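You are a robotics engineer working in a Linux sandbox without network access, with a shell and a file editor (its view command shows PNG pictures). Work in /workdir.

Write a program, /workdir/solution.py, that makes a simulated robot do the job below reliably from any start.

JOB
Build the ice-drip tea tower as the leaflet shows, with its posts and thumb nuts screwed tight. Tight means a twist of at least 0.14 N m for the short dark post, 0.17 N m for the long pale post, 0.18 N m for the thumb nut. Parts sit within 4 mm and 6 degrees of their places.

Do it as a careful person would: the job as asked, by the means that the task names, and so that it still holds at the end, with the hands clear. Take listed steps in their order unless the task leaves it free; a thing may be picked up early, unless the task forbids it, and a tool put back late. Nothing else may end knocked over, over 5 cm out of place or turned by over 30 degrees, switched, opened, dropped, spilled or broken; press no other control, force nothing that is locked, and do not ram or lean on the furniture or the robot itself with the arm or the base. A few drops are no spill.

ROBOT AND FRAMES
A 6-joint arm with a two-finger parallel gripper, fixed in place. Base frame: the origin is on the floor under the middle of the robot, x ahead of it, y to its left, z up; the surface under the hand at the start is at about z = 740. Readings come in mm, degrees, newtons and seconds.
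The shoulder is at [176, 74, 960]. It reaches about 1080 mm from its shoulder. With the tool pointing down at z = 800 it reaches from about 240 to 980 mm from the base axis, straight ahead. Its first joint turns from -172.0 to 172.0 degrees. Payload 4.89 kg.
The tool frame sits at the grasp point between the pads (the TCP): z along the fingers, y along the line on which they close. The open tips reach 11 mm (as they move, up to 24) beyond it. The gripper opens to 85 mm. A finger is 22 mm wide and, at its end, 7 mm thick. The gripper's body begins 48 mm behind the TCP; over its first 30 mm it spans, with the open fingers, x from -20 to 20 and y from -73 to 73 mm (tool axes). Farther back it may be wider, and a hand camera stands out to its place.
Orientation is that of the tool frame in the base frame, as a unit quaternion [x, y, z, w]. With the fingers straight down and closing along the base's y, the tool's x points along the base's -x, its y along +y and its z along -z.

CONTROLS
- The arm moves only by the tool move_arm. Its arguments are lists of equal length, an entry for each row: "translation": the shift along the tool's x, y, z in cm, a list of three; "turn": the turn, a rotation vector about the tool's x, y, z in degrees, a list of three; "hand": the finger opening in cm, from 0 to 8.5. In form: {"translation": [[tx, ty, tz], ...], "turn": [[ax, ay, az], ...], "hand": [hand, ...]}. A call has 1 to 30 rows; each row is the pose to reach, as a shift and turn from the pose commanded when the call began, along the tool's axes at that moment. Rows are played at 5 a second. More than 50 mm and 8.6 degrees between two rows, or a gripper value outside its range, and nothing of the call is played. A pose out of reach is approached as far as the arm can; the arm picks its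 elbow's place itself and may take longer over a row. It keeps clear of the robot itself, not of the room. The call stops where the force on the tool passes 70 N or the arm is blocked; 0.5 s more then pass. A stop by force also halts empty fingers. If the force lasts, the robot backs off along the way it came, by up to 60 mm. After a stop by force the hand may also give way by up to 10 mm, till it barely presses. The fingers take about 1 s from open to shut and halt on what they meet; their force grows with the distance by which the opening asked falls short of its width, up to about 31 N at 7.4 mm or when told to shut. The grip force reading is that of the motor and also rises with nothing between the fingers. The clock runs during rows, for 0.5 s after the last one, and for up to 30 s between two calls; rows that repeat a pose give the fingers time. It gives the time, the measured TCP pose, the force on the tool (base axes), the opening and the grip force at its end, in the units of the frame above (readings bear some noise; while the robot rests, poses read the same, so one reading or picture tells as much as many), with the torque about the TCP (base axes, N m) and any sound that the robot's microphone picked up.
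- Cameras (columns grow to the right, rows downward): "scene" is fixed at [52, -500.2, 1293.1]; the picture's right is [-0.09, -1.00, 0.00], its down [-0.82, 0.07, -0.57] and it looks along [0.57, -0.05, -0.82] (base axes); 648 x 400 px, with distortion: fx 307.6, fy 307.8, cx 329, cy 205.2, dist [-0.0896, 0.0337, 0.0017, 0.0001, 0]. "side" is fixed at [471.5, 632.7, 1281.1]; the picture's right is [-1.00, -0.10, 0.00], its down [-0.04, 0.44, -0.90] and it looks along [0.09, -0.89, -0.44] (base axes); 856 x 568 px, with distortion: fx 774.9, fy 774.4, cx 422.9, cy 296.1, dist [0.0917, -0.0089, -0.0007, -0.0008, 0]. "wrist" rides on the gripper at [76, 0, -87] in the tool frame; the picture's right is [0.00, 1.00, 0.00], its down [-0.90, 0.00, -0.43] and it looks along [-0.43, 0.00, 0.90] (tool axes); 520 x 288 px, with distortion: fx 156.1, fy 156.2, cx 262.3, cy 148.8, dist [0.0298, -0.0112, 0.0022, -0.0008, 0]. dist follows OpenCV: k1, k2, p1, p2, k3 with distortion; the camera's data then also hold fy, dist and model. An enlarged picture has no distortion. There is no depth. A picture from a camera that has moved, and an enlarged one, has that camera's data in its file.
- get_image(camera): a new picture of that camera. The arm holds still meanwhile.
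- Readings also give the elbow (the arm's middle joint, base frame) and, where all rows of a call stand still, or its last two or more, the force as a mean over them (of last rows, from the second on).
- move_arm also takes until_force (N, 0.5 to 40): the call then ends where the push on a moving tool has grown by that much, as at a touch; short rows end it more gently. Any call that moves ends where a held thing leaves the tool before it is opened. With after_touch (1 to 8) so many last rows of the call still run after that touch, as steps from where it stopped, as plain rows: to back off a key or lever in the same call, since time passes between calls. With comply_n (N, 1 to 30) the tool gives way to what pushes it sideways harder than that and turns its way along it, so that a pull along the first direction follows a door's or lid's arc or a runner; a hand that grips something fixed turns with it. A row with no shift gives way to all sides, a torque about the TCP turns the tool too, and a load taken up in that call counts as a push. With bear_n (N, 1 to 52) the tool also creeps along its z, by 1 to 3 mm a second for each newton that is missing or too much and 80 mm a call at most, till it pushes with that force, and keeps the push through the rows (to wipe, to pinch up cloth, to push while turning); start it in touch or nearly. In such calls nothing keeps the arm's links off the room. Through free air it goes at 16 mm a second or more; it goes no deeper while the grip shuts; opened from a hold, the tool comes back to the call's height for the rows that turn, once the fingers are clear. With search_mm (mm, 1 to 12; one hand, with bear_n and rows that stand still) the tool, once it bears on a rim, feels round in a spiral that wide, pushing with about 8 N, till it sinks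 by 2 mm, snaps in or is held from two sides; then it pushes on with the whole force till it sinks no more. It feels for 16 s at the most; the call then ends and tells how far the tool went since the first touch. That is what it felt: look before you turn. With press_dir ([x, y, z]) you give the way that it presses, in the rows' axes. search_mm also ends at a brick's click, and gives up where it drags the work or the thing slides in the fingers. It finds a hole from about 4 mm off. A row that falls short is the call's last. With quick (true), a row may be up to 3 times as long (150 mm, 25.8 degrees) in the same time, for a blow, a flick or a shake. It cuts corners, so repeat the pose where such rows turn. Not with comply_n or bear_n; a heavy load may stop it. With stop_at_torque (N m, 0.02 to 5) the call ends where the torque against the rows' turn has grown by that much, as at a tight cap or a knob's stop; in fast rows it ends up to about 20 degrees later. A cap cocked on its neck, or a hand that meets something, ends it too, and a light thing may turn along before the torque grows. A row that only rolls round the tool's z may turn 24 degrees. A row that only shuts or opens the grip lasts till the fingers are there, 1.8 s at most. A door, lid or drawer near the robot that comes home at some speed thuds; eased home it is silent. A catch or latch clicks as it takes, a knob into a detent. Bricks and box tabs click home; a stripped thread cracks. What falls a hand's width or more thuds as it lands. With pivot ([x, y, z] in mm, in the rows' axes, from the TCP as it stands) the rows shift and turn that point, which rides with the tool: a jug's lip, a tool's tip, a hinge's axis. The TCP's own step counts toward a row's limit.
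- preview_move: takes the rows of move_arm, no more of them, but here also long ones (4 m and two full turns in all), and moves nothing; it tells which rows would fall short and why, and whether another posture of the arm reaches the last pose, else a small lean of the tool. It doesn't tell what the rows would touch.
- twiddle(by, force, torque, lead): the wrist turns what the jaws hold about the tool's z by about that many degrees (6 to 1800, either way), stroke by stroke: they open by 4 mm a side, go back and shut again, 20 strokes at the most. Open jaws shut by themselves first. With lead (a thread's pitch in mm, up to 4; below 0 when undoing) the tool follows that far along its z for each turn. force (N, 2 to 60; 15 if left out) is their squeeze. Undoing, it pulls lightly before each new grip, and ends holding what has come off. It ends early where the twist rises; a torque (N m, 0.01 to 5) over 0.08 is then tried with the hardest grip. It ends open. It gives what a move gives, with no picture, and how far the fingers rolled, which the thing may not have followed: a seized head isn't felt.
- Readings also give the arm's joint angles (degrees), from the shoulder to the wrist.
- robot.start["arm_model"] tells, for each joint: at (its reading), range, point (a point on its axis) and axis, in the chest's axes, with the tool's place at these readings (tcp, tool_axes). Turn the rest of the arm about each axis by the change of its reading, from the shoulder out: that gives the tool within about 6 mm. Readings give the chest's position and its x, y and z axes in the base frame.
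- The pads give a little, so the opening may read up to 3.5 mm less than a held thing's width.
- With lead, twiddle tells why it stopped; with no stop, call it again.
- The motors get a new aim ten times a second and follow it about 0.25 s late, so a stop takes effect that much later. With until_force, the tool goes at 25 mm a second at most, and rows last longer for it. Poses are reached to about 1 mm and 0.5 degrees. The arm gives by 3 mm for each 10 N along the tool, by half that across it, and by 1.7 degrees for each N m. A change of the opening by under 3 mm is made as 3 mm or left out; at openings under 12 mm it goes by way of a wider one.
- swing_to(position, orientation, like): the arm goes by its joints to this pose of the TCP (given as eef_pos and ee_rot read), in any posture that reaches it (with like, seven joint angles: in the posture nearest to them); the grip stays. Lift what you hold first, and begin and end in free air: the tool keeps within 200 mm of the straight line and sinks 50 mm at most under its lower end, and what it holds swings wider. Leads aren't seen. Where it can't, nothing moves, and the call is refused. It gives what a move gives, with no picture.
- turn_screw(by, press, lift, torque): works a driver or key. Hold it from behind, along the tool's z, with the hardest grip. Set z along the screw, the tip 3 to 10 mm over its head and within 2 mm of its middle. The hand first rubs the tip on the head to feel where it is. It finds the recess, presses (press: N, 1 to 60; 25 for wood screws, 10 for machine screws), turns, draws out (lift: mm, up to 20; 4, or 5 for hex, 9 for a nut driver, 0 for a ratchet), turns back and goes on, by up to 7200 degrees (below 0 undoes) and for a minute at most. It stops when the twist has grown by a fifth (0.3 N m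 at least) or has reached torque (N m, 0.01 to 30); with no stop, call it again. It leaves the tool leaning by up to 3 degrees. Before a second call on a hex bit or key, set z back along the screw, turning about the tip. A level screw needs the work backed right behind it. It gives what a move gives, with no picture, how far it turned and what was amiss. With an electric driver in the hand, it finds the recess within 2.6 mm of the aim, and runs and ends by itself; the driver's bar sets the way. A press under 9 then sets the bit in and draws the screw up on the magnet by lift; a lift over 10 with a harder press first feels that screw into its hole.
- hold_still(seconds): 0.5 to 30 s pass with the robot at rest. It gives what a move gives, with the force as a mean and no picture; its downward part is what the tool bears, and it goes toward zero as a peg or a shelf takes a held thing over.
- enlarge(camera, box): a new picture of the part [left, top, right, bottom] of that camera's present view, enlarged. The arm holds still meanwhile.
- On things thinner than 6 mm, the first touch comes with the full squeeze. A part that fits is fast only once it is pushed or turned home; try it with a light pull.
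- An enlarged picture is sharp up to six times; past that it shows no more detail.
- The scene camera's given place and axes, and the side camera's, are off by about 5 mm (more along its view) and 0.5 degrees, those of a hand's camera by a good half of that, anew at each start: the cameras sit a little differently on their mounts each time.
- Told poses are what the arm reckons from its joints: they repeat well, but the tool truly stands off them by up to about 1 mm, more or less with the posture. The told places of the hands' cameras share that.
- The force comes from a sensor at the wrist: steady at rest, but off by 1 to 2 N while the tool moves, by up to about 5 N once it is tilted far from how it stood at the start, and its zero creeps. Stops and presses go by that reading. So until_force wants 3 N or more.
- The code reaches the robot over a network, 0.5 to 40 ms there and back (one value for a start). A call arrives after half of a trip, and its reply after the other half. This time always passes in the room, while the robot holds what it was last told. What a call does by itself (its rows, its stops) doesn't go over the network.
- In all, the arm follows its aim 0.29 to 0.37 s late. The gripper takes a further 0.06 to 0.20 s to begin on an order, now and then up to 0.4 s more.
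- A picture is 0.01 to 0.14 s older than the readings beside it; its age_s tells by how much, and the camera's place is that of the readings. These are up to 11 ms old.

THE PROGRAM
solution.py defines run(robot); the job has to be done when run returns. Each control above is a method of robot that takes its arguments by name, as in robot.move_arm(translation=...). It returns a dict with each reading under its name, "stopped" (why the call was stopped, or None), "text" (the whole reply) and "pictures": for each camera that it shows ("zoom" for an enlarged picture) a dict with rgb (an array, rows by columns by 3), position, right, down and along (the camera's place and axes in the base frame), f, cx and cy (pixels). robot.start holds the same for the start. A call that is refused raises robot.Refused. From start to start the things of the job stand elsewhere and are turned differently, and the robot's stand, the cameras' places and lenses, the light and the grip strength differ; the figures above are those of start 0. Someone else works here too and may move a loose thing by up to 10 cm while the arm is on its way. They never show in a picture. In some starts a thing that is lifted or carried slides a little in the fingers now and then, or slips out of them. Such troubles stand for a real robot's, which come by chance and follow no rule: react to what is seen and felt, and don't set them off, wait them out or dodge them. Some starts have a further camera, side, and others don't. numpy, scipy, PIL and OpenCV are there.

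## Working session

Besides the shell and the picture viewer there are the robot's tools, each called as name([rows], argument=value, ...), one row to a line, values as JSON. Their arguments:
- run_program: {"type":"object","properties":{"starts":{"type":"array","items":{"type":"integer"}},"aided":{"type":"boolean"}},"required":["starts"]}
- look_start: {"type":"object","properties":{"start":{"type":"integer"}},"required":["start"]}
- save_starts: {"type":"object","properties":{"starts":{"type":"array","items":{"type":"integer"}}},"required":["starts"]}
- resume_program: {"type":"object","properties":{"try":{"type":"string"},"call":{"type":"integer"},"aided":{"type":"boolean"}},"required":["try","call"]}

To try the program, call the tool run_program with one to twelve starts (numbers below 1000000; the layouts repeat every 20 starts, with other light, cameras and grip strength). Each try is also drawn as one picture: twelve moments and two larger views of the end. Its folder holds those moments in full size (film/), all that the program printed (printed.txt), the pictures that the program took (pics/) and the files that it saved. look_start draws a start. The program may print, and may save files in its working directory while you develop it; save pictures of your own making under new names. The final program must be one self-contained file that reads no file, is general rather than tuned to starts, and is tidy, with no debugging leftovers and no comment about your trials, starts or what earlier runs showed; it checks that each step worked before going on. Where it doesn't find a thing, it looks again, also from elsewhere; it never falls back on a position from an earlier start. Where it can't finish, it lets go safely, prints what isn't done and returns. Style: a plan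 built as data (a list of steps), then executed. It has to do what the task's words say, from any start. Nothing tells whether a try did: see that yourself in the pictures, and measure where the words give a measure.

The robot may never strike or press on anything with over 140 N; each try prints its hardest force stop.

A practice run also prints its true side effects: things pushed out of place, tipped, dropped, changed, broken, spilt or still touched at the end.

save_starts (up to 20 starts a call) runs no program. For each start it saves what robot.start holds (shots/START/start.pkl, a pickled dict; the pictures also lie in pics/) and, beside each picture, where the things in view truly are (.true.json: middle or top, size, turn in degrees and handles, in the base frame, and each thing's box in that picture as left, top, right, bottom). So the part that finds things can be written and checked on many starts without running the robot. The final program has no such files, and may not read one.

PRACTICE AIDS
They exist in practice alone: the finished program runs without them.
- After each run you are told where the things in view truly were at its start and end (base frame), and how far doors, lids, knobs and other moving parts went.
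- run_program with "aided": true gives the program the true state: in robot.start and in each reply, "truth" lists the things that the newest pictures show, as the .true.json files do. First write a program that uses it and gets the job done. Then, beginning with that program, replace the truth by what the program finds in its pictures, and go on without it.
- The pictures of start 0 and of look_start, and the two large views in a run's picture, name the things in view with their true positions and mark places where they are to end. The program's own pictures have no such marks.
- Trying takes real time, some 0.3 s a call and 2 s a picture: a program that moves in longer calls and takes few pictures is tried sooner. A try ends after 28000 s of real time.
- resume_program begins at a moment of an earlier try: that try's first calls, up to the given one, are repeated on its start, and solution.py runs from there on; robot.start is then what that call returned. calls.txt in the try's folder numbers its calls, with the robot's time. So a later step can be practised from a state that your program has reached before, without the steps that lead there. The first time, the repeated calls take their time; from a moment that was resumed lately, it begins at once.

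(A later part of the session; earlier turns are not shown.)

```bash
cd /workdir; cat src/h_work.py
```

```text
# ----------------------------------------------------------------------------
# Getting about and looking
# ----------------------------------------------------------------------------

class Trouble(Exception):
    """A move or a check that did not turn out as it should."""


SURVEY_BOX = [110, 0, 414, 168]
SURVEY_LEVEL = TABLE + 330


class Scout:
    """Moves the hand about above the things and keeps track of where they are."""

    def __init__(self, robot):
        self.robot = robot
        self.arm = Arm(robot)
        self.kin = self.arm.kin
        self.camera = Camera(robot, self.arm)
        self.room = Room(self.kin)
        self.finder = None
        self.held = self.hold = None        # the part in the fingers, and its pose in the tool frame
        self.snags = []                     # hand poses that could not be reached

    def azimuth(self, point):
        return bearing(point - self.kin.origin)

    def lifted(self, tool, opening, part=None, hold=None):
        return shifted(tool, Z * max(0.0, self.room.travel_rise(tool, opening, part, hold)))

    def route(self, target, opening):
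        """Poses that lead up, over everything and down to the target, or None."""
        load = max(opening, self.arm.opening), self.held, self.hold
        first, last = self.lifted(self.arm.aim, *load), self.lifted(target, *load)
        level = [first] + self.arm.arc(first, last)
        heights = np.array([tool[2, 3] + max(0.0, self.room.travel_rise(tool, *load)) for tool in level])
        heights[1:-1] = ndimage.maximum_filter1d(heights, 3)[1:-1]
        heights = np.minimum(np.maximum.accumulate(heights), np.maximum.accumulate(heights[::-1])[::-1])
        stops = [self.arm.aim] + [shifted(t, Z * (z - t[2, 3])) for t, z in zip(level, heights)] + [target]
        if any(self.kin.solve(tool, 0.0) is None for tool in stops[1:]):
            return None
        return [tool for a, b in zip(stops, stops[1:]) if not np.allclose(a, b, atol=0.02)
                for tool in self.arm.line(a, b, 48.0, 8.4)]

    def go(self, poses, opening=None):
        """Plays a move that should meet nothing."""
        if stop := self.arm.follow(poses, opening):
            if self.held is None or self.arm.gripping:
                self.snags.append(poses[-1])
            raise Trouble(f'the arm was stopped ({stop})')

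    def snagged(self, tool):
        """Whether the way down to a pose like this one was barred before."""
        return any(flat_distance(snag[:, 3], tool[:, 3]) < 30 and np.linalg.norm(turn_vector(inverse(snag) @ tool)) < 10
                   for snag in self.snags)

    def move(self, target, step=45.0, opening=None):
        self.go(self.arm.line(self.arm.aim, target, step), opening)

    def travel(self, target, opening=None):
        """Takes the hand to the target; an empty one is set to the opening on the way."""
        poses = self.route(target, self.arm.opening if opening is None else opening)
        if poses is None:
            self.snags.append(target)
            raise Trouble('no way leads there')
        self.go(poses + [target], opening)

    def rise(self):
        self.move(self.lifted(self.arm.aim, self.arm.opening, self.held, self.hold), 25)

    def viewpoint(self, point, height, turned):
        """A hand pose from which the camera looks down on the point, its side turned by about this angle, or None."""
        for lean, extra in itertools.product((0, 15, 30), (0, 30, -30)):
            axes = turn(Z * self.azimuth(point)) @ turn(Y * -lean) @ hand_axes(turned + extra)
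            tool = self.lifted(pose(point - axes[:, 2] * height, axes), 85)
            if self.room.fits(tool, 85, 12) and not self.snagged(tool) and self.route(tool, 85) is not None:
                return tool
        return None

    def close_views(self, point, turns, height=170.0, radius=105.0):
        """Pictures of all within the radius of the point, from several sides."""
        views = []
        for turned in turns:
            if (tool := self.viewpoint(point, height, turned)) is not None:
                self.travel(tool)
                views.append(self.camera.frame(point, radius))
        return views

    def scan_table(self):
        """Pictures from high up that together show the table twice over, as far as the arm could reach."""
        self.move(shifted(self.arm.aim, Z * max(0, SURVEY_LEVEL - self.arm.aim[2, 3])), opening=85)
        places = GRID[::4, ::4]
        radius = np.linalg.norm((places - self.kin.origin)[..., :2], axis=-1)
        pool = [self.lifted(pose(self.kin.origin * [1, 1, 0] + heading(a) * r + Z * SURVEY_LEVEL, hand_axes(a, lean)), 85)
                for r, lean, stride in ((400, 0, 20), (590, 0, 15), (760, 14, 12)) for a in range(-140, 100, stride)]
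        pool = [(tool, self.camera.footprint(tool, SURVEY_BOX, places)) for tool in pool
                if self.kin.solve(tool) is not None and not self.snagged(tool)]
        views, seen = [], np.zeros(radius.shape)
        grey, under = table_chroma(self.camera.whole.rgb), (GRID - self.robot.start['eef_pos'])[..., :2]
        votes = table_votes(self.camera.whole, grey) * 0.2 * (np.linalg.norm(under, axis=-1) < 400)
        while len(views) < 24:
            top = table_top(votes)[::4, ::4]
            wanted = np.where(top, ramp(seen, 2, 0), 0.3 * (seen == 0) * ndimage.binary_dilation(top, iterations=8))
            wanted = wanted * (radius > 270) * (radius < 1040)
            gains = np.array([wanted[shown].sum() for _, shown in pool])
            if gains.max() < 22:
                break
            way = np.array([flat_distance(tool[:3, 3], self.arm.aim[:3, 3]) for tool, _ in pool])
            tool, shown = pool.pop(int((gains / (way + 250) ** 2 * (gains >= 22)).argmax()))
            if self.route(tool, 85) is not None:
                self.travel(tool)
                views.append(self.camera.take(SURVEY_BOX))
                seen += shown
                votes += table_votes(views[-1], grey)
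        if not views:
            raise Trouble('the table is not to be seen')
        grey = table_chroma(np.vstack([view.rgb for view in views]))
        self.finder = Finder(grey, table_top(sum(table_votes(view, grey) for view in views)))
        return views

    def survey(self):
        """Finds the base, calibrates the camera on it, and then finds everything else. Returns the base."""
        self.room.things.clear()
        self.camera.mount[:] = np.eye(4)
        views = self.scan_table()
        self.finder.inventory(views, self.room.things, [KINDS['base'], KINDS['leaflet']], 0.3)
        if not self.room.named('base'):
            raise Trouble('the base is not to be seen')
        base = self.room.named('base')[0]
        close = self.close_views(base.middle, (-120, -30, 60, 140))
        self.camera.agree_with_arm(views + close)
        showing = self.finder.best_views(base.middle, views) + close
        seeming = [self.finder.seek(base.kind, base.place, [view], [], 27).place for view in showing]
        base.place = calibrate(self.camera.mount, base.shape, base.place, showing, seeming)
        if support(base.shape, base.place, close)[0] < 0.6:
            raise Trouble('the pictures of the base do not agree')
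        self.take_stock(views + close, KINDS.values())
        return base

    def take_stock(self, views, kinds):
        """Adds the missing things of these kinds, looking closer wherever the pictures leave a doubt."""
        for doubt in self.finder.inventory(views, self.room.things, kinds, 0.45):
            known = len(self.room.named(doubt.name)) == doubt.kind.count
            if not known and doubt.name != 'leaflet' and not any(overlap(doubt, thing) for thing in self.room.things):
                self.look_for(doubt.kind, doubt.middle, [doubt.place], 100)

    def look_for(self, kind, spot, guesses, radius):
        """Looks for a missing part around the spot, and adds it to the things. Tells whether it was there."""
        views = self.close_views(spot, (-50, 50), 130 + 0.6 * radius, radius)
        part = self.finder.locate(kind, views, self.room.things, (spot, radius), guesses) if views else None
        if part is not None:
            self.room.things.append(part)
        return part is not None

    def find_again(self, part, guesses=()):
        """Looks for a part that is not where it was: nearby first, then all over the table."""
        self.rise()
        self.room.things.remove(part)
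        if not self.look_for(part.kind, part.middle, [part.place, *guesses], 170):
            self.take_stock(self.scan_table(), [part.kind])
```

```bash
cd /workdir; cat src/i_hand.py
```

```text
# ----------------------------------------------------------------------------
# Choosing grasps
# ----------------------------------------------------------------------------

# How a part is taken: its width; the height on its axis at which the pads meet it when it stands, and how far the
# tips reach past that; whether that is on a flange, past which they must not reach; the like height when it lies on
# its side or upside down; how far the hand may lean while it puts the part in its place.
Grip = collections.namedtuple('Grip', 'width station depth on_flange fallen_station most_skew')
GRIPS = {
    'dark post': Grip(25, 60, 14, False, 50, 3),
    'pale post': Grip(25, 76, 14, False, 58, 3),
    'nut': Grip(28, 9, 6, False, 10, 3),
    'shelf': Grip(54, 5, 8.5, True, 5, 37),
    'beaker': Grip(56, 52, 10, False, 40, 25),
    'ice funnel': Grip(56, 78, 10, False, 62, 56),
    'leaf funnel': Grip(48, 60, 9, False, 50, 56),
    'basket': Grip(49, 32, 2.7, True, 31, 14),
    'ring': Grip(42, 13.5, 3, True, 13.5, 14),
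    'plate': Grip(44, 11.5, 2.5, True, 11.5, 14),
    'lid': Grip(56, 12, 3.5, True, 12, 14),
    'needle': Grip(20, 93, 7, True, 98, 56),
}
MARGINS = {15.0: 0, 9.0: 12, 5.0: 35, 2.5: 90}     # room around the hand, and what having so little of it costs
LEANS = (0, 12, -12, 24, -24, 36, -36, 45, -45, 54, -54)


def squared(hold, part):
    """The pose that a part takes between the shut pads: in their middle and square to them."""
    axis = unit(hold[:3, 2] * [1, 0, 1])
    spin = 30 if 'post' in part.name and not part.lying else 0
    return pose(hold[:3, 3] * [1, 0, 1], np.column_stack([np.cross(Y, axis), Y, axis]) @ turn(Z * spin))


class Grasp:
    """One way to take a part: the hand's yaw and lean, a shift along the part, and how much shallower it grips."""

    def __init__(self, part, yaw, lean, along=0.0, shallower=0.0):
        self.part, self.yaw, self.lean, self.along, self.shallower = part, yaw, lean, along, shallower
        grip = GRIPS[part.name]
        self.width, point, depth = grip.width, [along, 0, grip.station], grip.depth - shallower
        if part.fallen:
            point, depth = [0, 0, grip.fallen_station + along], min(12, grip.fallen_station - 6) - shallower
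            self.width *= 1.155 if 'post' in part.name else 1
        point, axes, tip = apply(part.place, point), hand_axes(yaw, lean), tip_reach(self.width)
        tool = pose(point - axes @ [-5 * np.sign(lean), 0, tip - depth], axes)
        floor = TABLE + 2.3
        if grip.on_flange and not part.fallen and abs(lean) <= grip.most_skew:
            floor = max(floor, point[2] - depth)
        self.tool = shifted(tool, Z * max(0.0, floor - apply(tool, [[-11, 0, tip], [11, 0, tip]])[:, 2].min()))
        self.hold = squared(inverse(self.tool) @ part.place, part)
        self.skew = angle_between(-axes[:, 2], part.place[:3, 2])
        self.opening = min(85.0, self.width + 20)
        self.cost = None

    def renewed(self):
        """The like grasp on the part as it is placed now."""
        yaw = min(grasp_yaws(self.part, self.yaw), key=lambda other: abs(wrap(other - self.yaw)))
        grasp = Grasp(self.part, yaw, self.lean, self.along, self.shallower)
        grasp.opening = self.opening
        return grasp


def grasp_yaws(part, start):
    """The hand's yaws with which the pads meet the part squarely."""
    if part.name == 'shelf':
        return bearing(part.place[:3, 0]) + np.array([0, 180])
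    if part.lying:
        return bearing(part.place[:3, 2]) + np.array([0, 180])
    if 'post' in part.name:
        return bearing(part.place[:3, 1]) + np.arange(0, 360, 60)
    return start + np.arange(0, 360, 15)


def spins(part, place):
    """The places that differ from this one only by a turn that makes no difference for the part."""
    stride = 180 if part.name == 'shelf' or abs(place[2, 2]) < 0.94 else 15
    return [place @ pose(rotation=turn(Z * angle)) for angle in range(0, 360, stride)]


def best_of(options, extra_cost):
    """The cheapest of these (cost, option) pairs once the dearer-to-find extra cost is added, and its cost."""
    best, least = None, np.inf
    for cost, option in sorted(options, key=lambda pair: pair[0]):
        if cost >= least:
            break
        cost += extra_cost(option)
        if cost < least:
            best, least = option, cost
    return best, least


class Planner(Scout):
    """Chooses grasps, and spots to stand a part on where it cannot go straight to its seat."""

    def room_cost(self, tool, opening, part, hold=None):
        """What the tightness of this pose costs; infinite where the hand cannot go there from above."""
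        if self.kin.solve(tool) is None:
            return np.inf
        for margin, cost in MARGINS.items():
            if self.room.fits(tool, opening, margin, part, hold is not None):
                lifted = self.lifted(tool, opening, part, inverse(tool) @ part.place if hold is None else hold)
                return np.inf if self.kin.solve(lifted, 1.0) is None else cost + 200 * self.snagged(tool)
        return np.inf

    def wrist_cost(self, tool):
        joints = self.kin.solve(tool)
        if joints is None:
            return np.inf
        return 0.04 * abs(joints[5]) + 0.3 * abs(joints[4] - 90) * (abs(joints[4] - 90) > 30)

    def placing(self, part, hold, place, width):
        """The best hand pose that puts the held part at the place, and its cost."""
        tools = [spun @ inverse(hold) for spun in spins(part, place)]
        return best_of([(self.wrist_cost(tool), tool) for tool in tools],
                       lambda tool: self.room_cost(tool, min(85, width + 12), part, hold))

    def grasps(self, part):
        """All ways to take the part, each with a first estimate of its cost."""
        variants = [(0, 0)]
        if part.name == 'shelf':
            variants += [(20, 0), (-20, 0), (44, 4.8), (-44, 4.8)]
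        elif part.lying and part.shape.height > 60:
            variants += [(4, 0), (-4, 0)] if part.name == 'needle' else [(12, 0), (-12, 0), (12, 7)]
        options = []
        for yaw, lean, variant in itertools.product(grasp_yaws(part, self.azimuth(part.middle)), LEANS, variants):
            grasp = Grasp(part, yaw, lean, *variant)
            options.append((self.wrist_cost(grasp.tool) + abs(lean) + 0.6 * abs(variant[0]) + 3 * variant[1], grasp))
        return options

    def grasp_cost(self, grasp):
        """What the tightness around the grasp costs. Narrows the opening where that helps."""
        if grasp.cost is None:
            grasp.cost = self.room_cost(grasp.tool, grasp.opening, grasp.part)
            narrow = min(85, grasp.width + 12)
            if grasp.cost > 8 and (cost := 8 + self.room_cost(grasp.tool, narrow, grasp.part)) < grasp.cost:
                grasp.cost, grasp.opening = cost, narrow
        return grasp.cost

    def carrying(self, options, place):
        """The best of these grasps for carrying the part to the place, and the cost of that."""
        def cost(grasp):
            here = self.grasp_cost(grasp)
            return here if here == np.inf else here + self.placing(grasp.part, grasp.hold, place, grasp.width)[1]
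        return best_of(options, cost)

    def direct_grasp(self, part, seat):
        """The best grasp with which the part can go straight to its seat, and its cost."""
        options = [(cost + grasp.skew, grasp) for cost, grasp in self.grasps(part)]
        return self.carrying([pair for pair in options if pair[1].skew <= GRIPS[part.name].most_skew], seat)

    @staticmethod
    def righting(options):
        """Those of the grasps with which the part can be stood upright, a steep hand costing extra."""
        return [(cost + grasp.skew + 2 * max(0, grasp.skew - 55), grasp) for cost, grasp in options if grasp.skew < 80]

    def free_spots(self, part, count=6):
        """Spots on the table with room around them and within easy reach, the best first."""
        spots = GRID[::5, ::5][ndimage.binary_erosion(self.finder.cells, iterations=14)[::5, ::5]]
        free = np.full(len(spots), np.inf)
        for thing in self.room.apart_from(part):
            height = 15 if thing.name == 'leaflet' else thing.middle[2] - TABLE
            free = np.minimum(free, clearance(spots + Z * height, thing.solids) - 0.2 * height)
        reach = np.hypot(*(spots - self.kin.origin)[:, :2].T)
        cost = (0.1 * np.linalg.norm(spots - part.middle, axis=1) + 1.5 * np.maximum(0, 110 - free)
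                + 0.5 * np.maximum(0, np.abs(reach - 600) - 130))
        chosen = []
        for i in np.argsort(cost):
            if free[i] > part.shape.radius + 20 and all(flat_distance(spots[i], spot) > 90 for spot in chosen):
                chosen.append(spots[i])
            if len(chosen) == count:
                break
        return chosen

    def standing_places(self, part):
        if part.name == 'needle':
            return [rack.place @ pose([-93, 0, RAISED['needle']]) for rack in self.room.named('rack')]
        return [pose(spot, turn(Z * self.azimuth(spot))) for spot in self.free_spots(part)]

    def fallen_places(self, part):
        """Places at free spots for a fallen part. One that is upside down goes on its side, or topples on from there."""
        tilts = [part.tilt] if part.lying else [76 if GRIPS[part.name].on_flange else 90, 180]
        for tilt, spot, turned in itertools.product(tilts, self.free_spots(part), (180, 130, 230, 90, 270, 0)):
            place = resting(part.kind, spot, self.azimuth(spot) + turned, tilt)
            if needed_rise(apply(place, part.shape.corners) + Z, self.room.apart_from(part), 15, 0) <= 0:
                yield place

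    @staticmethod
    def supposing(part, place, question):
        """The question's answer if the part were at the place."""
        actual, part.place = part.place, place
        try:
            return question()
        finally:
            part.place = actual

    def next_move(self, part, seat):
        """The cost of getting the part to its seat, the grasp to use now, and the place to put it at on the way."""
        grasp, cost = self.direct_grasp(part, seat)
        best = cost, grasp, None
        options = self.grasps(part) if cost > 90 else []
        for rank, place in enumerate(self.standing_places(part) if options else ()):
            grasp, cost = self.carrying(self.righting(options), place)
            cost += 60 + 5 * rank
            if cost < best[0]:
                cost += self.supposing(part, place, lambda: self.direct_grasp(part, seat)[1])
                best = min(best, (cost, grasp, place), key=lambda move: move[0])
        for place in self.fallen_places(part) if part.fallen else ():
            if best[0] < 260:
                break
            grasp, cost = self.carrying(options, place)
            if cost < np.inf:
                righting = self.supposing(part, place, lambda: best_of(self.righting(self.grasps(part)), self.grasp_cost))
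                best = min(best, (cost + 120 + min(righting[1], 500), grasp, place), key=lambda move: move[0])
        return best


# ----------------------------------------------------------------------------
# Taking parts and putting them down
# ----------------------------------------------------------------------------

PINCH = pose(Z * 15)    # about where the pads bear on a part, in the tool frame


class Handler(Planner):
    """Takes parts, follows them in the fingers and sets them down."""

    def __init__(self, robot):
        super().__init__(robot)
        self.width = 0.0    # of the part in the fingers

    def confirm(self, part, margin):
        """Fits the loose part to a new picture; tells whether it is there."""
        view = self.camera.frame(part.corners, margin)
        others = self.room.apart_from(part)
        found = self.finder.seek(part.kind, part.place, [view], others, 12)
        share, count = support(part.shape, found.place, [view], solids_near(others, part.middle))
        if found.score < 0.3 and (share < 0.55 or count < 30):
            return False
        part.place, part.score = found.place, found.score
        return True

    def take(self, grasp):
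        """Takes the part. Returns False, with the hand still empty, where it is gone or something is in the way."""
        part = grasp.part
        self.travel(self.lifted(grasp.tool, grasp.opening), grasp.opening)
        lowest = apply(grasp.tool, hand_points(round(grasp.opening))[0])[:, 2].min()
        for above in (max(1.0, part.corners[:, 2].max() + 14 - lowest), 0.0):
            if not self.confirm(part, 20):
                return False
            grasp = grasp.renewed()
            if above:
                self.move(shifted(grasp.tool, Z * above), 25)
            elif self.arm.move(grasp.tool, step=5, until_force=5) or self.arm.tool[2, 3] > grasp.tool[2, 3] + 4:
                self.snags.append(grasp.tool)
                return False
        if not self.confirm(part, 10):
            return False
        grasp = grasp.renewed()
        if np.linalg.norm(grasp.tool[:3, 3] - self.arm.tool[:3, 3]) > 1.0:
            self.move(grasp.tool)
        self.arm.play([self.arm.aim], grasp.width - 9)
        if not grasp.width - 5 < self.arm.opening < grasp.width + 2:
            raise Trouble(f'the fingers did not close on the {part.name} as they should')
        self.held, self.hold, self.width = part, squared(inverse(self.arm.tool) @ part.place, part), grasp.width
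        return True

    def follow_load(self, view):
        """Fits the held part to the picture, where it may have slid or swung in the fingers."""
        tool, part = self.arm.tool, self.held
        part.place, pinch = tool @ self.hold, tool @ PINCH
        covers = solids_near(self.room.apart_from(part), part.middle)

        def fitted(place, slack):
            place = refine(part.shape, place, [view], [0.3, 0.3, slack, 0.7, slack / 2, 0], pinch, covers)
            change = inverse(pinch) @ place @ inverse(part.place) @ pinch
            doubt = np.abs(np.r_[change[:3, 3], turn_vector(change)]) @ [0.03, 0.03, 0.008, 0.008, 0.016, 0]
            return support(part.shape, place, [view], covers)[0] - doubt, place

        changes = [[0, 0, slide, 0, swing, 0] for slide in (0, 3, 6, 9) for swing in (0, -4, 4, -8, 8)]
        changes += [[0, 0, 0, lean, 0, 0] for lean in (-3, 3)]
        fits = [fitted(part.place, 0.4)] + [fitted(nudged(part.place, pinch, change), 2) for change in changes]
        score, place = max(fits, key=lambda fit: fit[0] + 0.03 * (fit is fits[0]))
        if score > 0.3:
            part.place, self.hold = place, inverse(tool) @ place

    def watch_load(self, points=(), margin=15):
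        """Takes a picture of the held part and the points, and updates how the part is held."""
        if not self.arm.gripping:
            raise Trouble(f'the {self.held.name} slipped out of the fingers')
        view = self.camera.frame(np.vstack([apply(self.arm.tool @ self.hold, self.held.shape.corners), *points]), margin)
        self.follow_load(view)
        return view

    def lower(self, tool, entry):
        """Lowers the hand toward this pose till it bears, slowly where the part may meet something."""
        aim, heights, height = self.arm.corrected(tool), [], self.arm.tool[2, 3] - tool[2, 3]
        while height > -8:
            height -= 1.2 if height < 10 or entry - 4 < height < entry + 6 else 4
            heights.append(height)
        self.arm.follow([shifted(aim, Z * h) for h in heights], until_force=4)

    def let_go(self):
        self.held.place = self.arm.tool @ self.hold
        for gap in (2, 12):
            self.arm.play([self.arm.aim], self.width + gap)
        self.held = self.hold = None

    def park(self, places):
        """Sets the held part down at the first of these places that the hand can get to."""
        part = self.held
        tools = (self.placing(part, self.hold, place, self.width)[0] for place in places)
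        tool = next((tool for tool in tools if tool is not None), None)
        if tool is None:
            raise Trouble(f'there is no room to set the {part.name} down')
        place = tool @ self.hold
        entry = 27 if part.name == 'needle' and place[2, 2] > 0.9 else 0
        self.travel(shifted(tool, Z * (entry + 25)))
        self.watch_load()
        tool = place @ inverse(self.hold)
        self.move(shifted(tool, Z * (entry + 12)))
        self.lower(tool, entry)
        self.let_go()
        self.rise()
        part.place = place
```

```bash
cd /workdir; cat src/j_build.py; cat src/z_dev.py; cat dev_extra.py; cat inject.py
```

```text
# ----------------------------------------------------------------------------
# The tower
# ----------------------------------------------------------------------------

class Step:
    """One part of the leaflet.

    It ends `height` above the table, on the part of the step `on`, and `offset` along the base from the middle.
    It first meets the tower `entry` above its seat. A part that is screwed meets its thread `thread` above its
    seat, and is tight with the twist `torque`.
    """

    def __init__(self, label, name, on, height, entry, offset=0.0, thread=0.0, torque=0.0):
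        self.label, self.name, self.on = label, name, on
        self.height, self.entry, self.offset, self.thread, self.torque = height, entry, offset, thread, torque


PLAN = [
    Step('first dark post', 'dark post', 'base', 24, 10, STUD, 3.7, 0.14),
    Step('second dark post', 'dark post', 'base', 24, 10, -STUD, 3.7, 0.14),
    Step('beaker', 'beaker', 'base', 18, 6),
    Step('lower shelf', 'shelf', 'base', 102, 20),
    Step('first pale post', 'pale post', 'base', 112, 10, STUD, 3.7, 0.17),
    Step('second pale post', 'pale post', 'base', 112, 10, -STUD, 3.7, 0.17),
    Step('lower ring', 'ring', 'lower shelf', 103, 9),
    Step('leaf funnel', 'leaf funnel', 'lower ring', 95, 26),
    Step('basket', 'basket', 'leaf funnel', 139, 28),
    Step('drip plate', 'plate', 'basket', 168, 7),
    Step('upper shelf', 'shelf', 'base', 206, 20),
    Step('first nut', 'nut', 'base', 216, 10, STUD, 7.4, 0.18),
    Step('second nut', 'nut', 'base', 216, 10, -STUD, 7.4, 0.18),
    Step('upper ring', 'ring', 'upper shelf', 207, 9),
    Step('ice funnel', 'ice funnel', 'upper ring', 199, 26),
    Step('lid', 'lid', 'ice funnel', 284, 7),
    Step('needle', 'needle', 'lid', 217, 84),
]
PITCH = 1.25
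TORQUE_MARGIN = 1.45
SWINGS = (0, 0, 2.5, -2.5, 5, -5)   # how far a part that does not go in is next taken to have swung, unseen
ATTEMPTS = 5


class Builder(Handler):
    """Carries out the steps, checks each, and recovers from mishaps."""

    def __init__(self, robot):
        super().__init__(robot)
        self.built = {}
        self.part = None    # the one that the present step works on

    def seat_of(self, step):
        base, under = self.built['base'], self.built[step.on]
        axis = apply(under.place, [step.offset, 0, under.shape.height])
        return pose([axis[0], axis[1], TABLE + step.height], base.place[:3, :3])

    def tower_views(self, step):
        middle = self.seat_of(step)[:3, 3] * [0, 0, 1] + self.built['base'].place[:3, 3] * [1, 1, 0]
        return self.close_views(middle + Z * SHAPES[step.name].height / 2, (-70, 110), 160, 115)

    def locate_tower(self, step, views, slack):
        """Fits the tower as a whole to the pictures; tells whether they leave no doubt that it is there."""
        base, shape = self.built['base'], Shape()
        for member in self.built.values():
            shape.join(member.shape, inverse(base.place) @ member.place)
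        shape.skin = base.shape.skin
        kind, pivot = Kind('base', base.kind.colour, 1, 360, (0,), shape=shape), pose(self.seat_of(step)[:3, 3])
        covers = solids_near(self.room.apart_from(*self.built.values()), base.middle)

        def fitted(place, slack):
            place = refine(shape, place, views, [slack, slack, 0, 0, 0, slack / 2], pivot, covers)
            return *support(shape, place, views, covers), place

        score, count, place = fitted(base.place, slack)
        if count < 40:
            return len(views) == 1
        starts = [self.finder.sweep(kind, nudged(base.place, base.place, [0, 0, 0, 0, 0, spin]), views, 18, 3, covers)
                  for spin in range(-9, 10, 3)]
        other = fitted(max(starts, key=lambda start: start[1])[0], 3)
        if other[0] > score + 0.08:
            score, _, place = other
        if score < 0.36 and len(views) > 1:
            found = self.finder.candidates(kind, (0,), views, self.room.apart_from(*self.built.values()), (base.middle, 170))
            score, place = max([(score, place)] + [(t.score, t.place) for t in found], key=lambda pair: pair[0])
        if score >= 0.36:
            move = place @ inverse(base.place)
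            for member in self.built.values():
                member.place = move @ member.place
        return score >= 0.36

    def check_tower(self, step):
        """Finds the tower from two sides, and from higher up if need be. Returns the pictures."""
        views = self.tower_views(step)
        if not self.locate_tower(step, views, 3):
            views = self.close_views(self.built['base'].middle + Z * step.height / 2, (-100, 0, 100), 300, 230)
            if not self.locate_tower(step, views, 3):
                raise Trouble('the tower is not to be seen')
        return views

    def choose(self, step):
        """Picks the step's part, the farthest while the tower is still low. Returns a grasp and a place on the way."""
        loose = [part for part in self.room.named(step.name) if part not in self.built.values()]
        if not loose:
            self.take_stock(self.scan_table(), [KINDS[step.name]])
            loose = [part for part in self.room.named(step.name) if part not in self.built.values()]
        loose.sort(key=lambda part: (part is not self.part, -flat_distance(part.middle, self.kin.origin)))
        for self.part in loose:
            _, grasp, place = self.next_move(self.part, self.seat_of(step))
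            if grasp is not None:
                return grasp, place
        raise Trouble(f'the hand finds no way to take a {step.name}' if loose else f'no {step.name} is to be seen')

    def fetch(self, step):
        """Takes a part for the step in such a way that it can be put in its place."""
        for _ in range(7):
            grasp, place = self.choose(step)
            if not self.take(grasp):
                self.find_again(self.part)
                continue
            self.move(shifted(self.arm.aim, Z * 34), 12)
            if place is None:
                return
            self.park([place] + self.standing_places(self.part))
            if self.part.fallen:
                self.find_again(self.part)
        raise Trouble(f'the {step.name} cannot be taken upright')

    def aim(self, step):
        """Holds the part over its seat, and finds where it has to go from a picture of both."""
        for _ in range(3):
            seat = self.seat_of(step)
            tool = self.placing(self.held, self.hold, seat, self.width)[0]
            if tool is None:
                raise Trouble(f'the {step.name} cannot be put in as it is held')
            spin = inverse(seat) @ tool @ self.hold
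            self.travel(shifted(tool, Z * (step.entry + 22)))
            if not self.locate_tower(step, [self.watch_load([seat[:3, 3]], 30)], 0.3):
                raise Trouble('the tower is not where it was')
            place = self.seat_of(step) @ spin
            if np.linalg.norm((place @ inverse(self.hold) - tool)[:3, 3]) < 9:
                return place
        raise Trouble(f'the {step.name} does not stay still in the fingers')

    def insert(self, step):
        """Lowers the held part into its seat or onto its thread, feeling for the hole where it meets a rim."""
        part, limit = self.held, np.clip(step.entry - 3, step.thread + 1.3, 12)

        def proud():
            self.watch_load()
            return part.place[2, 3] - TABLE - step.height

        for swing in SWINGS:
            tool = self.aim(step) @ inverse(nudged(self.hold, PINCH, [0, 0, 0, 0, swing, 0]))
            self.move(shifted(tool, Z * (step.entry + 10)))
            self.lower(tool, step.entry)
            height = proud()
            for search in ({}, {'search_mm': 3}):
                if height > limit and abs(height - step.entry) < 3.5 and part.tilt < 2.5 and step.name != 'needle':
                    self.arm.play([self.arm.aim] * 6, bear_n=5, press_dir=(-self.arm.aim[2, :3]).tolist(), **search)
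                    height = proud()
            if step.thread - 3.5 < height <= limit and (part.tilt < 4.5 or step.name == 'needle'):
                return
        raise Trouble(f'the {step.name} does not go into its place')

    def fit_member(self, part, views, starts, slack):
        """How well the pictures bear out the part near one of these places, and its place there."""
        covers = solids_near(self.room.apart_from(part), part.middle)
        places = [refine(part.shape, start, views, slack, covers=covers) for start in starts]
        return max(((support(part.shape, place, views, covers)[0], place) for place in places), key=lambda fit: fit[0])

    def screw(self, step, part):
        """Turns the post or nut down its thread till it is tight."""
        grip, place = GRIPS[step.name], pose(part.place[:3, 3], turn(Z * bearing(part.place[:3, 0])))
        view = self.camera.frame(part.corners, 10)
        score, place = self.fit_member(part, [view], [place], [1, 1, 0.5, 0, 0, 3 * (part.kind.symmetry > 0)])
        if score < 0.3:
            raise Trouble(f'the {step.name} has not stayed on its stud')
        over, axes = grip.station + tip_reach(grip.width) - grip.depth, hand_axes(bearing(self.arm.aim[:3, 0]))
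        sunk, stalls = 0.0, 0
        while stalls < 2 and sunk < step.thread + 4:
            tool = pose([*place[:2, 3], TABLE + step.height + max(0.0, step.thread - sunk) + over], axes)
            self.move(self.arm.corrected(tool))
            rolled, tight = self.arm.twiddle(by=1800, force=20, torque=TORQUE_MARGIN * step.torque, lead=PITCH)
            sunk, stalls = sunk + PITCH * rolled / 360, stalls + (rolled < 90)
            if tight and sunk > 0.8 * step.thread:
                return
        for _ in range(int(min(sunk, step.thread) / 3) + 1):
            self.arm.twiddle(by=-1800, force=20, lead=-PITCH)
        raise Trouble(f'the {step.name} does not screw tight')

    def inspect(self, step, part):
        """Checks in new pictures that the part sits in its seat. Returns the shift that would centre it there."""
        views = self.check_tower(step)
        seat, covers = self.seat_of(step), solids_near(self.room.apart_from(part), part.middle)
        turns = range(0, 60, 10) if step.torque and part.kind.symmetry else (0,)
        starts = [pose(seat[:3, 3], turn(Z * (bearing(part.place[:3, 0]) + extra))) for extra in turns]
        starts.append(self.finder.sweep(part.kind, starts[0], views, 6, 1.5, covers)[0])
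        score, level = self.fit_member(part, views, starts, [2, 2, 0, 0, 0, 4 * (part.kind.symmetry > 0)])
        free = self.fit_member(part, views, [shifted(level, Z * up) for up in (0, 4, 8)], [2, 2, 4, 3, 3, 0])
        part.place = free[1] if free[0] > score + 0.12 and not step.torque else level
        off = apply(self.built['base'].place, [step.offset, 0, step.height + part.shape.height / 2]) - part.middle
        if not step.torque and (max(score, free[0]) < 0.3 or abs(off[2]) > 3 or np.hypot(*off[:2]) > 6 or part.tilt > 5):
            raise Trouble(f'the {step.name} does not sit in its place')
        part.place = level
        return apply(self.built['base'].place, [step.offset, 0, step.height]) - level[:3, 3]

    def centre(self, step, part, shift):
        """Shifts a seated part within its play."""
        grasp = self.direct_grasp(part, self.seat_of(step))[0]
        if grasp is not None and self.take(grasp):
            self.arm.move(shifted(self.arm.aim, shift), step=1)
            self.let_go()
        self.rise()

    def put(self, step):
        self.fetch(step)
        part = self.held
        self.insert(step)
        self.let_go()
        if step.torque:
            self.screw(step, part)
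        self.rise()
        shift = self.inspect(step, part)
        if np.linalg.norm(shift) > 2.5 and not step.torque and step.name != 'needle':
            self.centre(step, part, shift)
            shift = self.inspect(step, part)
        part.place = shifted(part.place, shift * (1.0 if step.torque else 0.4))
        self.built[step.label] = part

    def free_hand(self):
        """Sets down what the hand still holds, and lifts it clear."""
        part = self.held
        if part is not None and self.arm.gripping:
            self.park(self.standing_places(part))
            return
        if part is not None:
            part.place, self.held, self.hold = self.arm.tool @ self.hold, None, None
            part.place = shifted(part.place, Z * min(0, needed_rise(part.corners, self.room.apart_from(part), 0, 0)))
        self.arm.play([self.arm.aim], self.arm.opening + 12)
        self.rise()

    def recover(self, step):
        """Frees the hand after a mishap, and finds the tower and the step's part again."""
        self.free_hand()
        self.check_tower(step)
        if self.part in self.room.things:
            near = flat_distance(self.part.middle, self.seat_of(step)[:3, 3]) < 40
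            self.find_again(self.part, [shifted(self.seat_of(step), Z * step.thread)] * near)

    def carry_out(self, step):
        """Does the step, trying again after mishaps. Tells whether it is done."""
        self.part, self.snags = None, []
        for attempt in range(ATTEMPTS):
            try:
                if attempt:
                    self.recover(step)
                self.put(step)
                return True
            except (Trouble, self.robot.Refused) as trouble:
                print(f'{step.label}: {trouble}')
        return False

    def begin(self):
        """Looks the table over, again if need be. Tells whether the base was found."""
        for _ in range(2):
            try:
                self.built['base'] = self.survey()
                return True
            except (Trouble, self.robot.Refused) as trouble:
                print(f'survey: {trouble}')
        return False

    def withdraw(self):
        try:
            self.free_hand()
            self.move(shifted(self.arm.aim, Z * 20))
        except (Trouble, self.robot.Refused) as trouble:
            print(f'withdrawing: {trouble}')


def run(robot):
    builder = Builder(robot)
    if builder.begin():
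        for step in PLAN:
            if not builder.carry_out(step):
                break
    builder.withdraw()
    left = [step.label for step in PLAN if step.label not in builder.built]
    print('Not done: ' + ', '.join(left) if left else 'The tower is built, its posts and nuts screwed tight.')


# ---------------- development hooks (not part of the final program) ----------------
import pickle, time, traceback, os
np.set_printoptions(precision=2, suppress=True, linewidth=200)
_log = open('log.txt', 'w')
_S = dict(calls=0, pics=0, t=0.0, b=None, depth=0, truth=None)
def LOG(*a):
    print(f"[{_S['t']:6.1f} c{_S['calls']} p{_S['pics']}]" + ' ' * _S['depth'], *a, file=_log, flush=True)
def P6(T):
    return f"{T[:3,3].round(1)} r{turn_vector(T).round(1)}"
def brief(x):
    if isinstance(x, Thing): return f"<{x.name} {x.middle.round(1)} tilt{x.tilt:.0f} s{x.score:.2f}>"
    if isinstance(x, Grasp): return f"<grasp {x.part.name} yaw{x.yaw:.0f} lean{x.lean} skew{x.skew:.0f} open{x.opening:.0f} along{x.along}>"
    if isinstance(x, Step): return x.label
    if isinstance(x, View): return f"view{getattr(x,'number','')}"
    if isinstance(x, np.ndarray) and x.shape == (4, 4): return f"T{x[:3,3].round(1)}"
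    if isinstance(x, (tuple, list)): return '(' + ','.join(brief(y) for y in x[:6]) + ')'
    if isinstance(x, float): return f"{x:.2f}"
    return str(x)
class _Robot:
    def __init__(self, robot):
        self._r = robot; self.start = robot.start; self.Refused = robot.Refused
    def __getattr__(self, name):
        f = getattr(self._r, name)
        def call(**k):
            r = f(**k); _S['calls'] += 1
            if r.get('truth'): _S['truth'] = r['truth']
            if 't' in r: _S['t'] = r['t']
            if name == 'enlarge': _S['pics'] += 1
            elif name == 'move_arm':
                o = {a: b for a, b in k.items() if a not in ('translation', 'turn', 'hand')}
                if any(x.startswith('out of reach') for x in r): LOG('  !! SHORT', r['out of reach, approached as far as the arm can'], np.array(r['eef_pos']))
                if o or r['stopped'] or r.get('sound') or abs(k['hand'][-1] - _S.get('hand', 0)) > 0.1 and len(k['hand']) == 1:
                    LOG('  . move', len(k['hand']), 'hand', round(k['hand'][-1] * 10, 1), o or '', (r['stopped'] or '').replace('the force on the tool changed by as much as was asked', 'TOUCH').split('; the commanded')[0], r.get('the tool went since the first touch', ''), np.array(r['eef_pos']), 'F', np.array(r['force']), 'op', r['opening'], r['gripper_force'], r.get('sound', '') or '')
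                _S['hand'] = k['hand'][-1]
            else: LOG('  .', name, k, ' | '.join(l for l in r['text'].split('\n') if not l.startswith(('ee_rot', 'joint', 'elbow', 'chest', 'gripper_f', 'force')))[:900])
            return r
        return call
def _trace(cls, *names):
    for name in names:
        def make(f, name):
            def g(self, *a, **k):
                LOG('>', name, *[brief(x) for x in a]); _S['depth'] += 1; t0 = time.process_time()
                try: r = f(self, *a, **k)
                finally: _S['depth'] -= 1
                dt = time.process_time() - t0
                if r is not None or dt > 3: LOG('<', name, brief(r), f'cpu{dt:.1f}' if dt > 1 else '')
                return r
            return g
        if hasattr(cls, name): setattr(cls, name, make(getattr(cls, name), name))
def _state():
    b = _S['b']
    return dict(things=[(t.name, t.place.copy(), t.score) for t in b.room.things], mount=b.camera.mount.copy(), tool=b.arm.tool.copy(), opening=b.arm.opening,
                held=None if b.held is None else b.room.things.index(b.held), hold=b.hold, built={k: b.room.things.index(v) for k, v in b.built.items()},
                grey=None if b.finder is None else b.finder.grey, bias=b.camera.bias.copy(), on_tool=b.camera.on_tool.copy(), truth=_S['truth'])
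_take = Camera.take
def take(self, box):
    v = _take(self, box); v.number = _S['pics']
    os.makedirs('views', exist_ok=True)
    pickle.dump(dict(told=v.told, f=v.f, centre=v.centre, rgb=cv2.imencode('.png', v.raw)[1], covers=v.covers, state=_state()), open(f'views/{v.number:03d}.pkl', 'wb'))
    return v
Camera.take = take
_init = View.__init__
def init(self, picture, *a):
    _init(self, picture, *a); self.raw = picture['rgb']
View.__init__ = init
_binit = Builder.__init__
def binit(self, robot):
    _binit(self, robot); _S['b'] = self
    if RESUME:
        st = pickle.load(open(RESUME, 'rb'))
        self.room.things += [Thing(KINDS[n], p, s) for n, p, s in st['things']]
        self.built = {k: self.room.things[i] for k, i in st['built'].items()}
        self.camera.mount[:] = st['mount']; self.camera.bias = st['bias']; self.camera.on_tool = st['on_tool']
        self.finder = Finder(st['grey'], np.unpackbits(st['cells'])[:GRID[..., 0].size].reshape(GRID.shape[:2]) > 0)
        self.survey = lambda: self.built['base']
        PLAN[:] = [s for s in PLAN if s.label not in self.built]
Builder.__init__ = binit
_put = Builder.carry_out
def put(self, step):
    st = _state(); st['cells'] = np.packbits(self.finder.cells)
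    pickle.dump(st, open(f"state_{_S['calls']}.pkl", 'wb'))
    if STOP == step.label: raise SystemError('dev stop')
    return _put(self, step)
Builder.carry_out = put
exec(open('/workdir/dev_extra.py').read())
_run = run
def run(robot):
    if RESUME:
        robot.start.update({k: v for k, v in pickle.load(open(os.path.dirname(RESUME) + '/start.pkl', 'rb')).items() if k not in robot.start or k in ('pictures', 'arm_model')})
    pickle.dump(dict(robot.start), open('start.pkl', 'wb'))
    _S['truth'] = robot.start.get('truth')
    try: _run(_Robot(robot))
    except Exception:
        LOG(traceback.format_exc()); print(traceback.format_exc()[-300:])
    if _S['b'] is not None: print('built', len(_S['b'].built) - 1, 't', _S['t'])
def true_of(part):
    c = [t for t in _S['truth'] or () if t['name'].endswith(part.name) and np.linalg.norm(t['centre'] - part.middle) < 25]
    return (f"TRUE d{(c[0]['centre'] - part.middle).round(1)} tilt{c[0]['tilt']}") if c else ''
_watch = Handler.watch_load
def watch(self, *a):
    h = self.hold.copy(); r = _watch(self, *a); c = apply(inverse(h), Z * 15)
    LOG('  track', brief(r), 'change', (apply(self.hold, c) - Z * 15).round(1), turn_vector(self.hold @ inverse(h))[:2].round(1), 'sup', brief(support(self.held.shape, self.held.place, [r], solids_near(self.room.apart_from(self.held), self.held.middle))[0]), f'z{self.held.place[2,3]-TABLE:.1f} tilt{self.held.tilt:.1f}', true_of(self.held)); return r
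Handler.watch_load = watch
_confirm = Handler.confirm
def confirm(self, part, *a):
    p = part.place.copy(); m = part.middle; r = _confirm(self, part, *a)
    LOG('  confirm', 'view%d' % _S['pics'], r, brief(part), 'moved', (part.middle - m).round(1), turn_vector(part.place @ inverse(p))[2].round(1), true_of(part)); return r
Handler.confirm = confirm
_ct = Builder.locate_tower
def ct(self, step, views, *a):
    p = self.built['base'].place.copy(); r = _ct(self, step, views, *a); b = self.built['base']
    LOG('  tower', brief(views), r, 'base moved', (b.place - p)[:2, 3].round(1), turn_vector(b.place @ inverse(p))[2].round(2), true_of(b)); return r
Builder.locate_tower = ct
_fm = Builder.fit_member
def fm(self, part, views, *a):
    r = _fm(self, part, views, *a); b = self.built['base']; t = Thing(part.kind, r[1])
    LOG('  member', brief(views), part.name, brief(r[0]), 'on base', apply(inverse(b.place), r[1][:3, 3]).round(1), f'tilt{t.tilt:.1f}', true_of(t)); return r
Builder.fit_member = fm
_sv = Scout.survey
def sv(self):
    r = _sv(self); LOG('mount', P6(self.camera.mount), 'bias', self.camera.bias)
    for t in self.room.things: LOG('   ', brief(t))
    return r
Scout.survey = sv
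_lo = Finder.locate
def lo(self, kind, views, *a):
    r = _lo(self, kind, views, *a); LOG('  locate', kind.name, brief(views), brief(r), true_of(r) if r else ''); return r
Finder.locate = lo
_tinit = Trouble.__init__
def tinit(self, *a):
    _tinit(self, *a); LOG('!! TROUBLE', *a)
Trouble.__init__ = tinit
_trace(Builder, 'put', 'take', 'park', 'screw', 'insert', 'choose', 'find_again', 'survey', 'scan_table', 'recover', 'centre', 'look_for')
if os.path.exists('/workdir/inject.on'): exec(open('/workdir/inject.py').read())
# practice only: let go of the carried part in a few steps, to exercise the recovery
import re as _re, random as _random
_m = _re.search(r'start(\d+)', os.getcwd()); _seed = int(_m[1]) if _m else os.getpid()
_rng = _random.Random(_seed)
_todo = set(_rng.sample([s.label for s in PLAN], 4)) if _seed not in (39, 54) else set()
LOG('inject', os.getcwd(), _todo)
_co = Builder.carry_out
def co(self, step):
    _S['step'] = step.label; return _co(self, step)
Builder.carry_out = co
_ga = _Robot.__getattr__
def ga(self, name):
    f = _ga(self, name)
    if name != 'move_arm': return f
    def call(**k):
        b = _S['b']; n = len(k['hand'])
        if _S.get('step') in _todo and b.held is not None and n >= 7 and len(k) == 3:
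            _todo.discard(_S['step']); i = _rng.randrange(1, max(2, n - 5)); h = k['hand'][0]
            LOG('!! INJECT row', i, 'of', n)
            r = f(translation=k['translation'][:i + 3], turn=k['turn'][:i + 3], hand=[h] * i + [min(8.5, h + 2.4)] * 3)
            f(translation=[[0, 0, 0]], turn=[[0, 0, 0]], hand=[min(8.5, h + 2.4)])
            r = dict(f(translation=[[0, 0, 0]], turn=[[0, 0, 0]], hand=[h])); r['stopped'] = 'the held thing left the tool'
            LOG('!! INJECT at', np.array(r['eef_pos']), r.get('sound'))
            return r
        return f(**k)
    return call
_Robot.__getattr__ = ga
```

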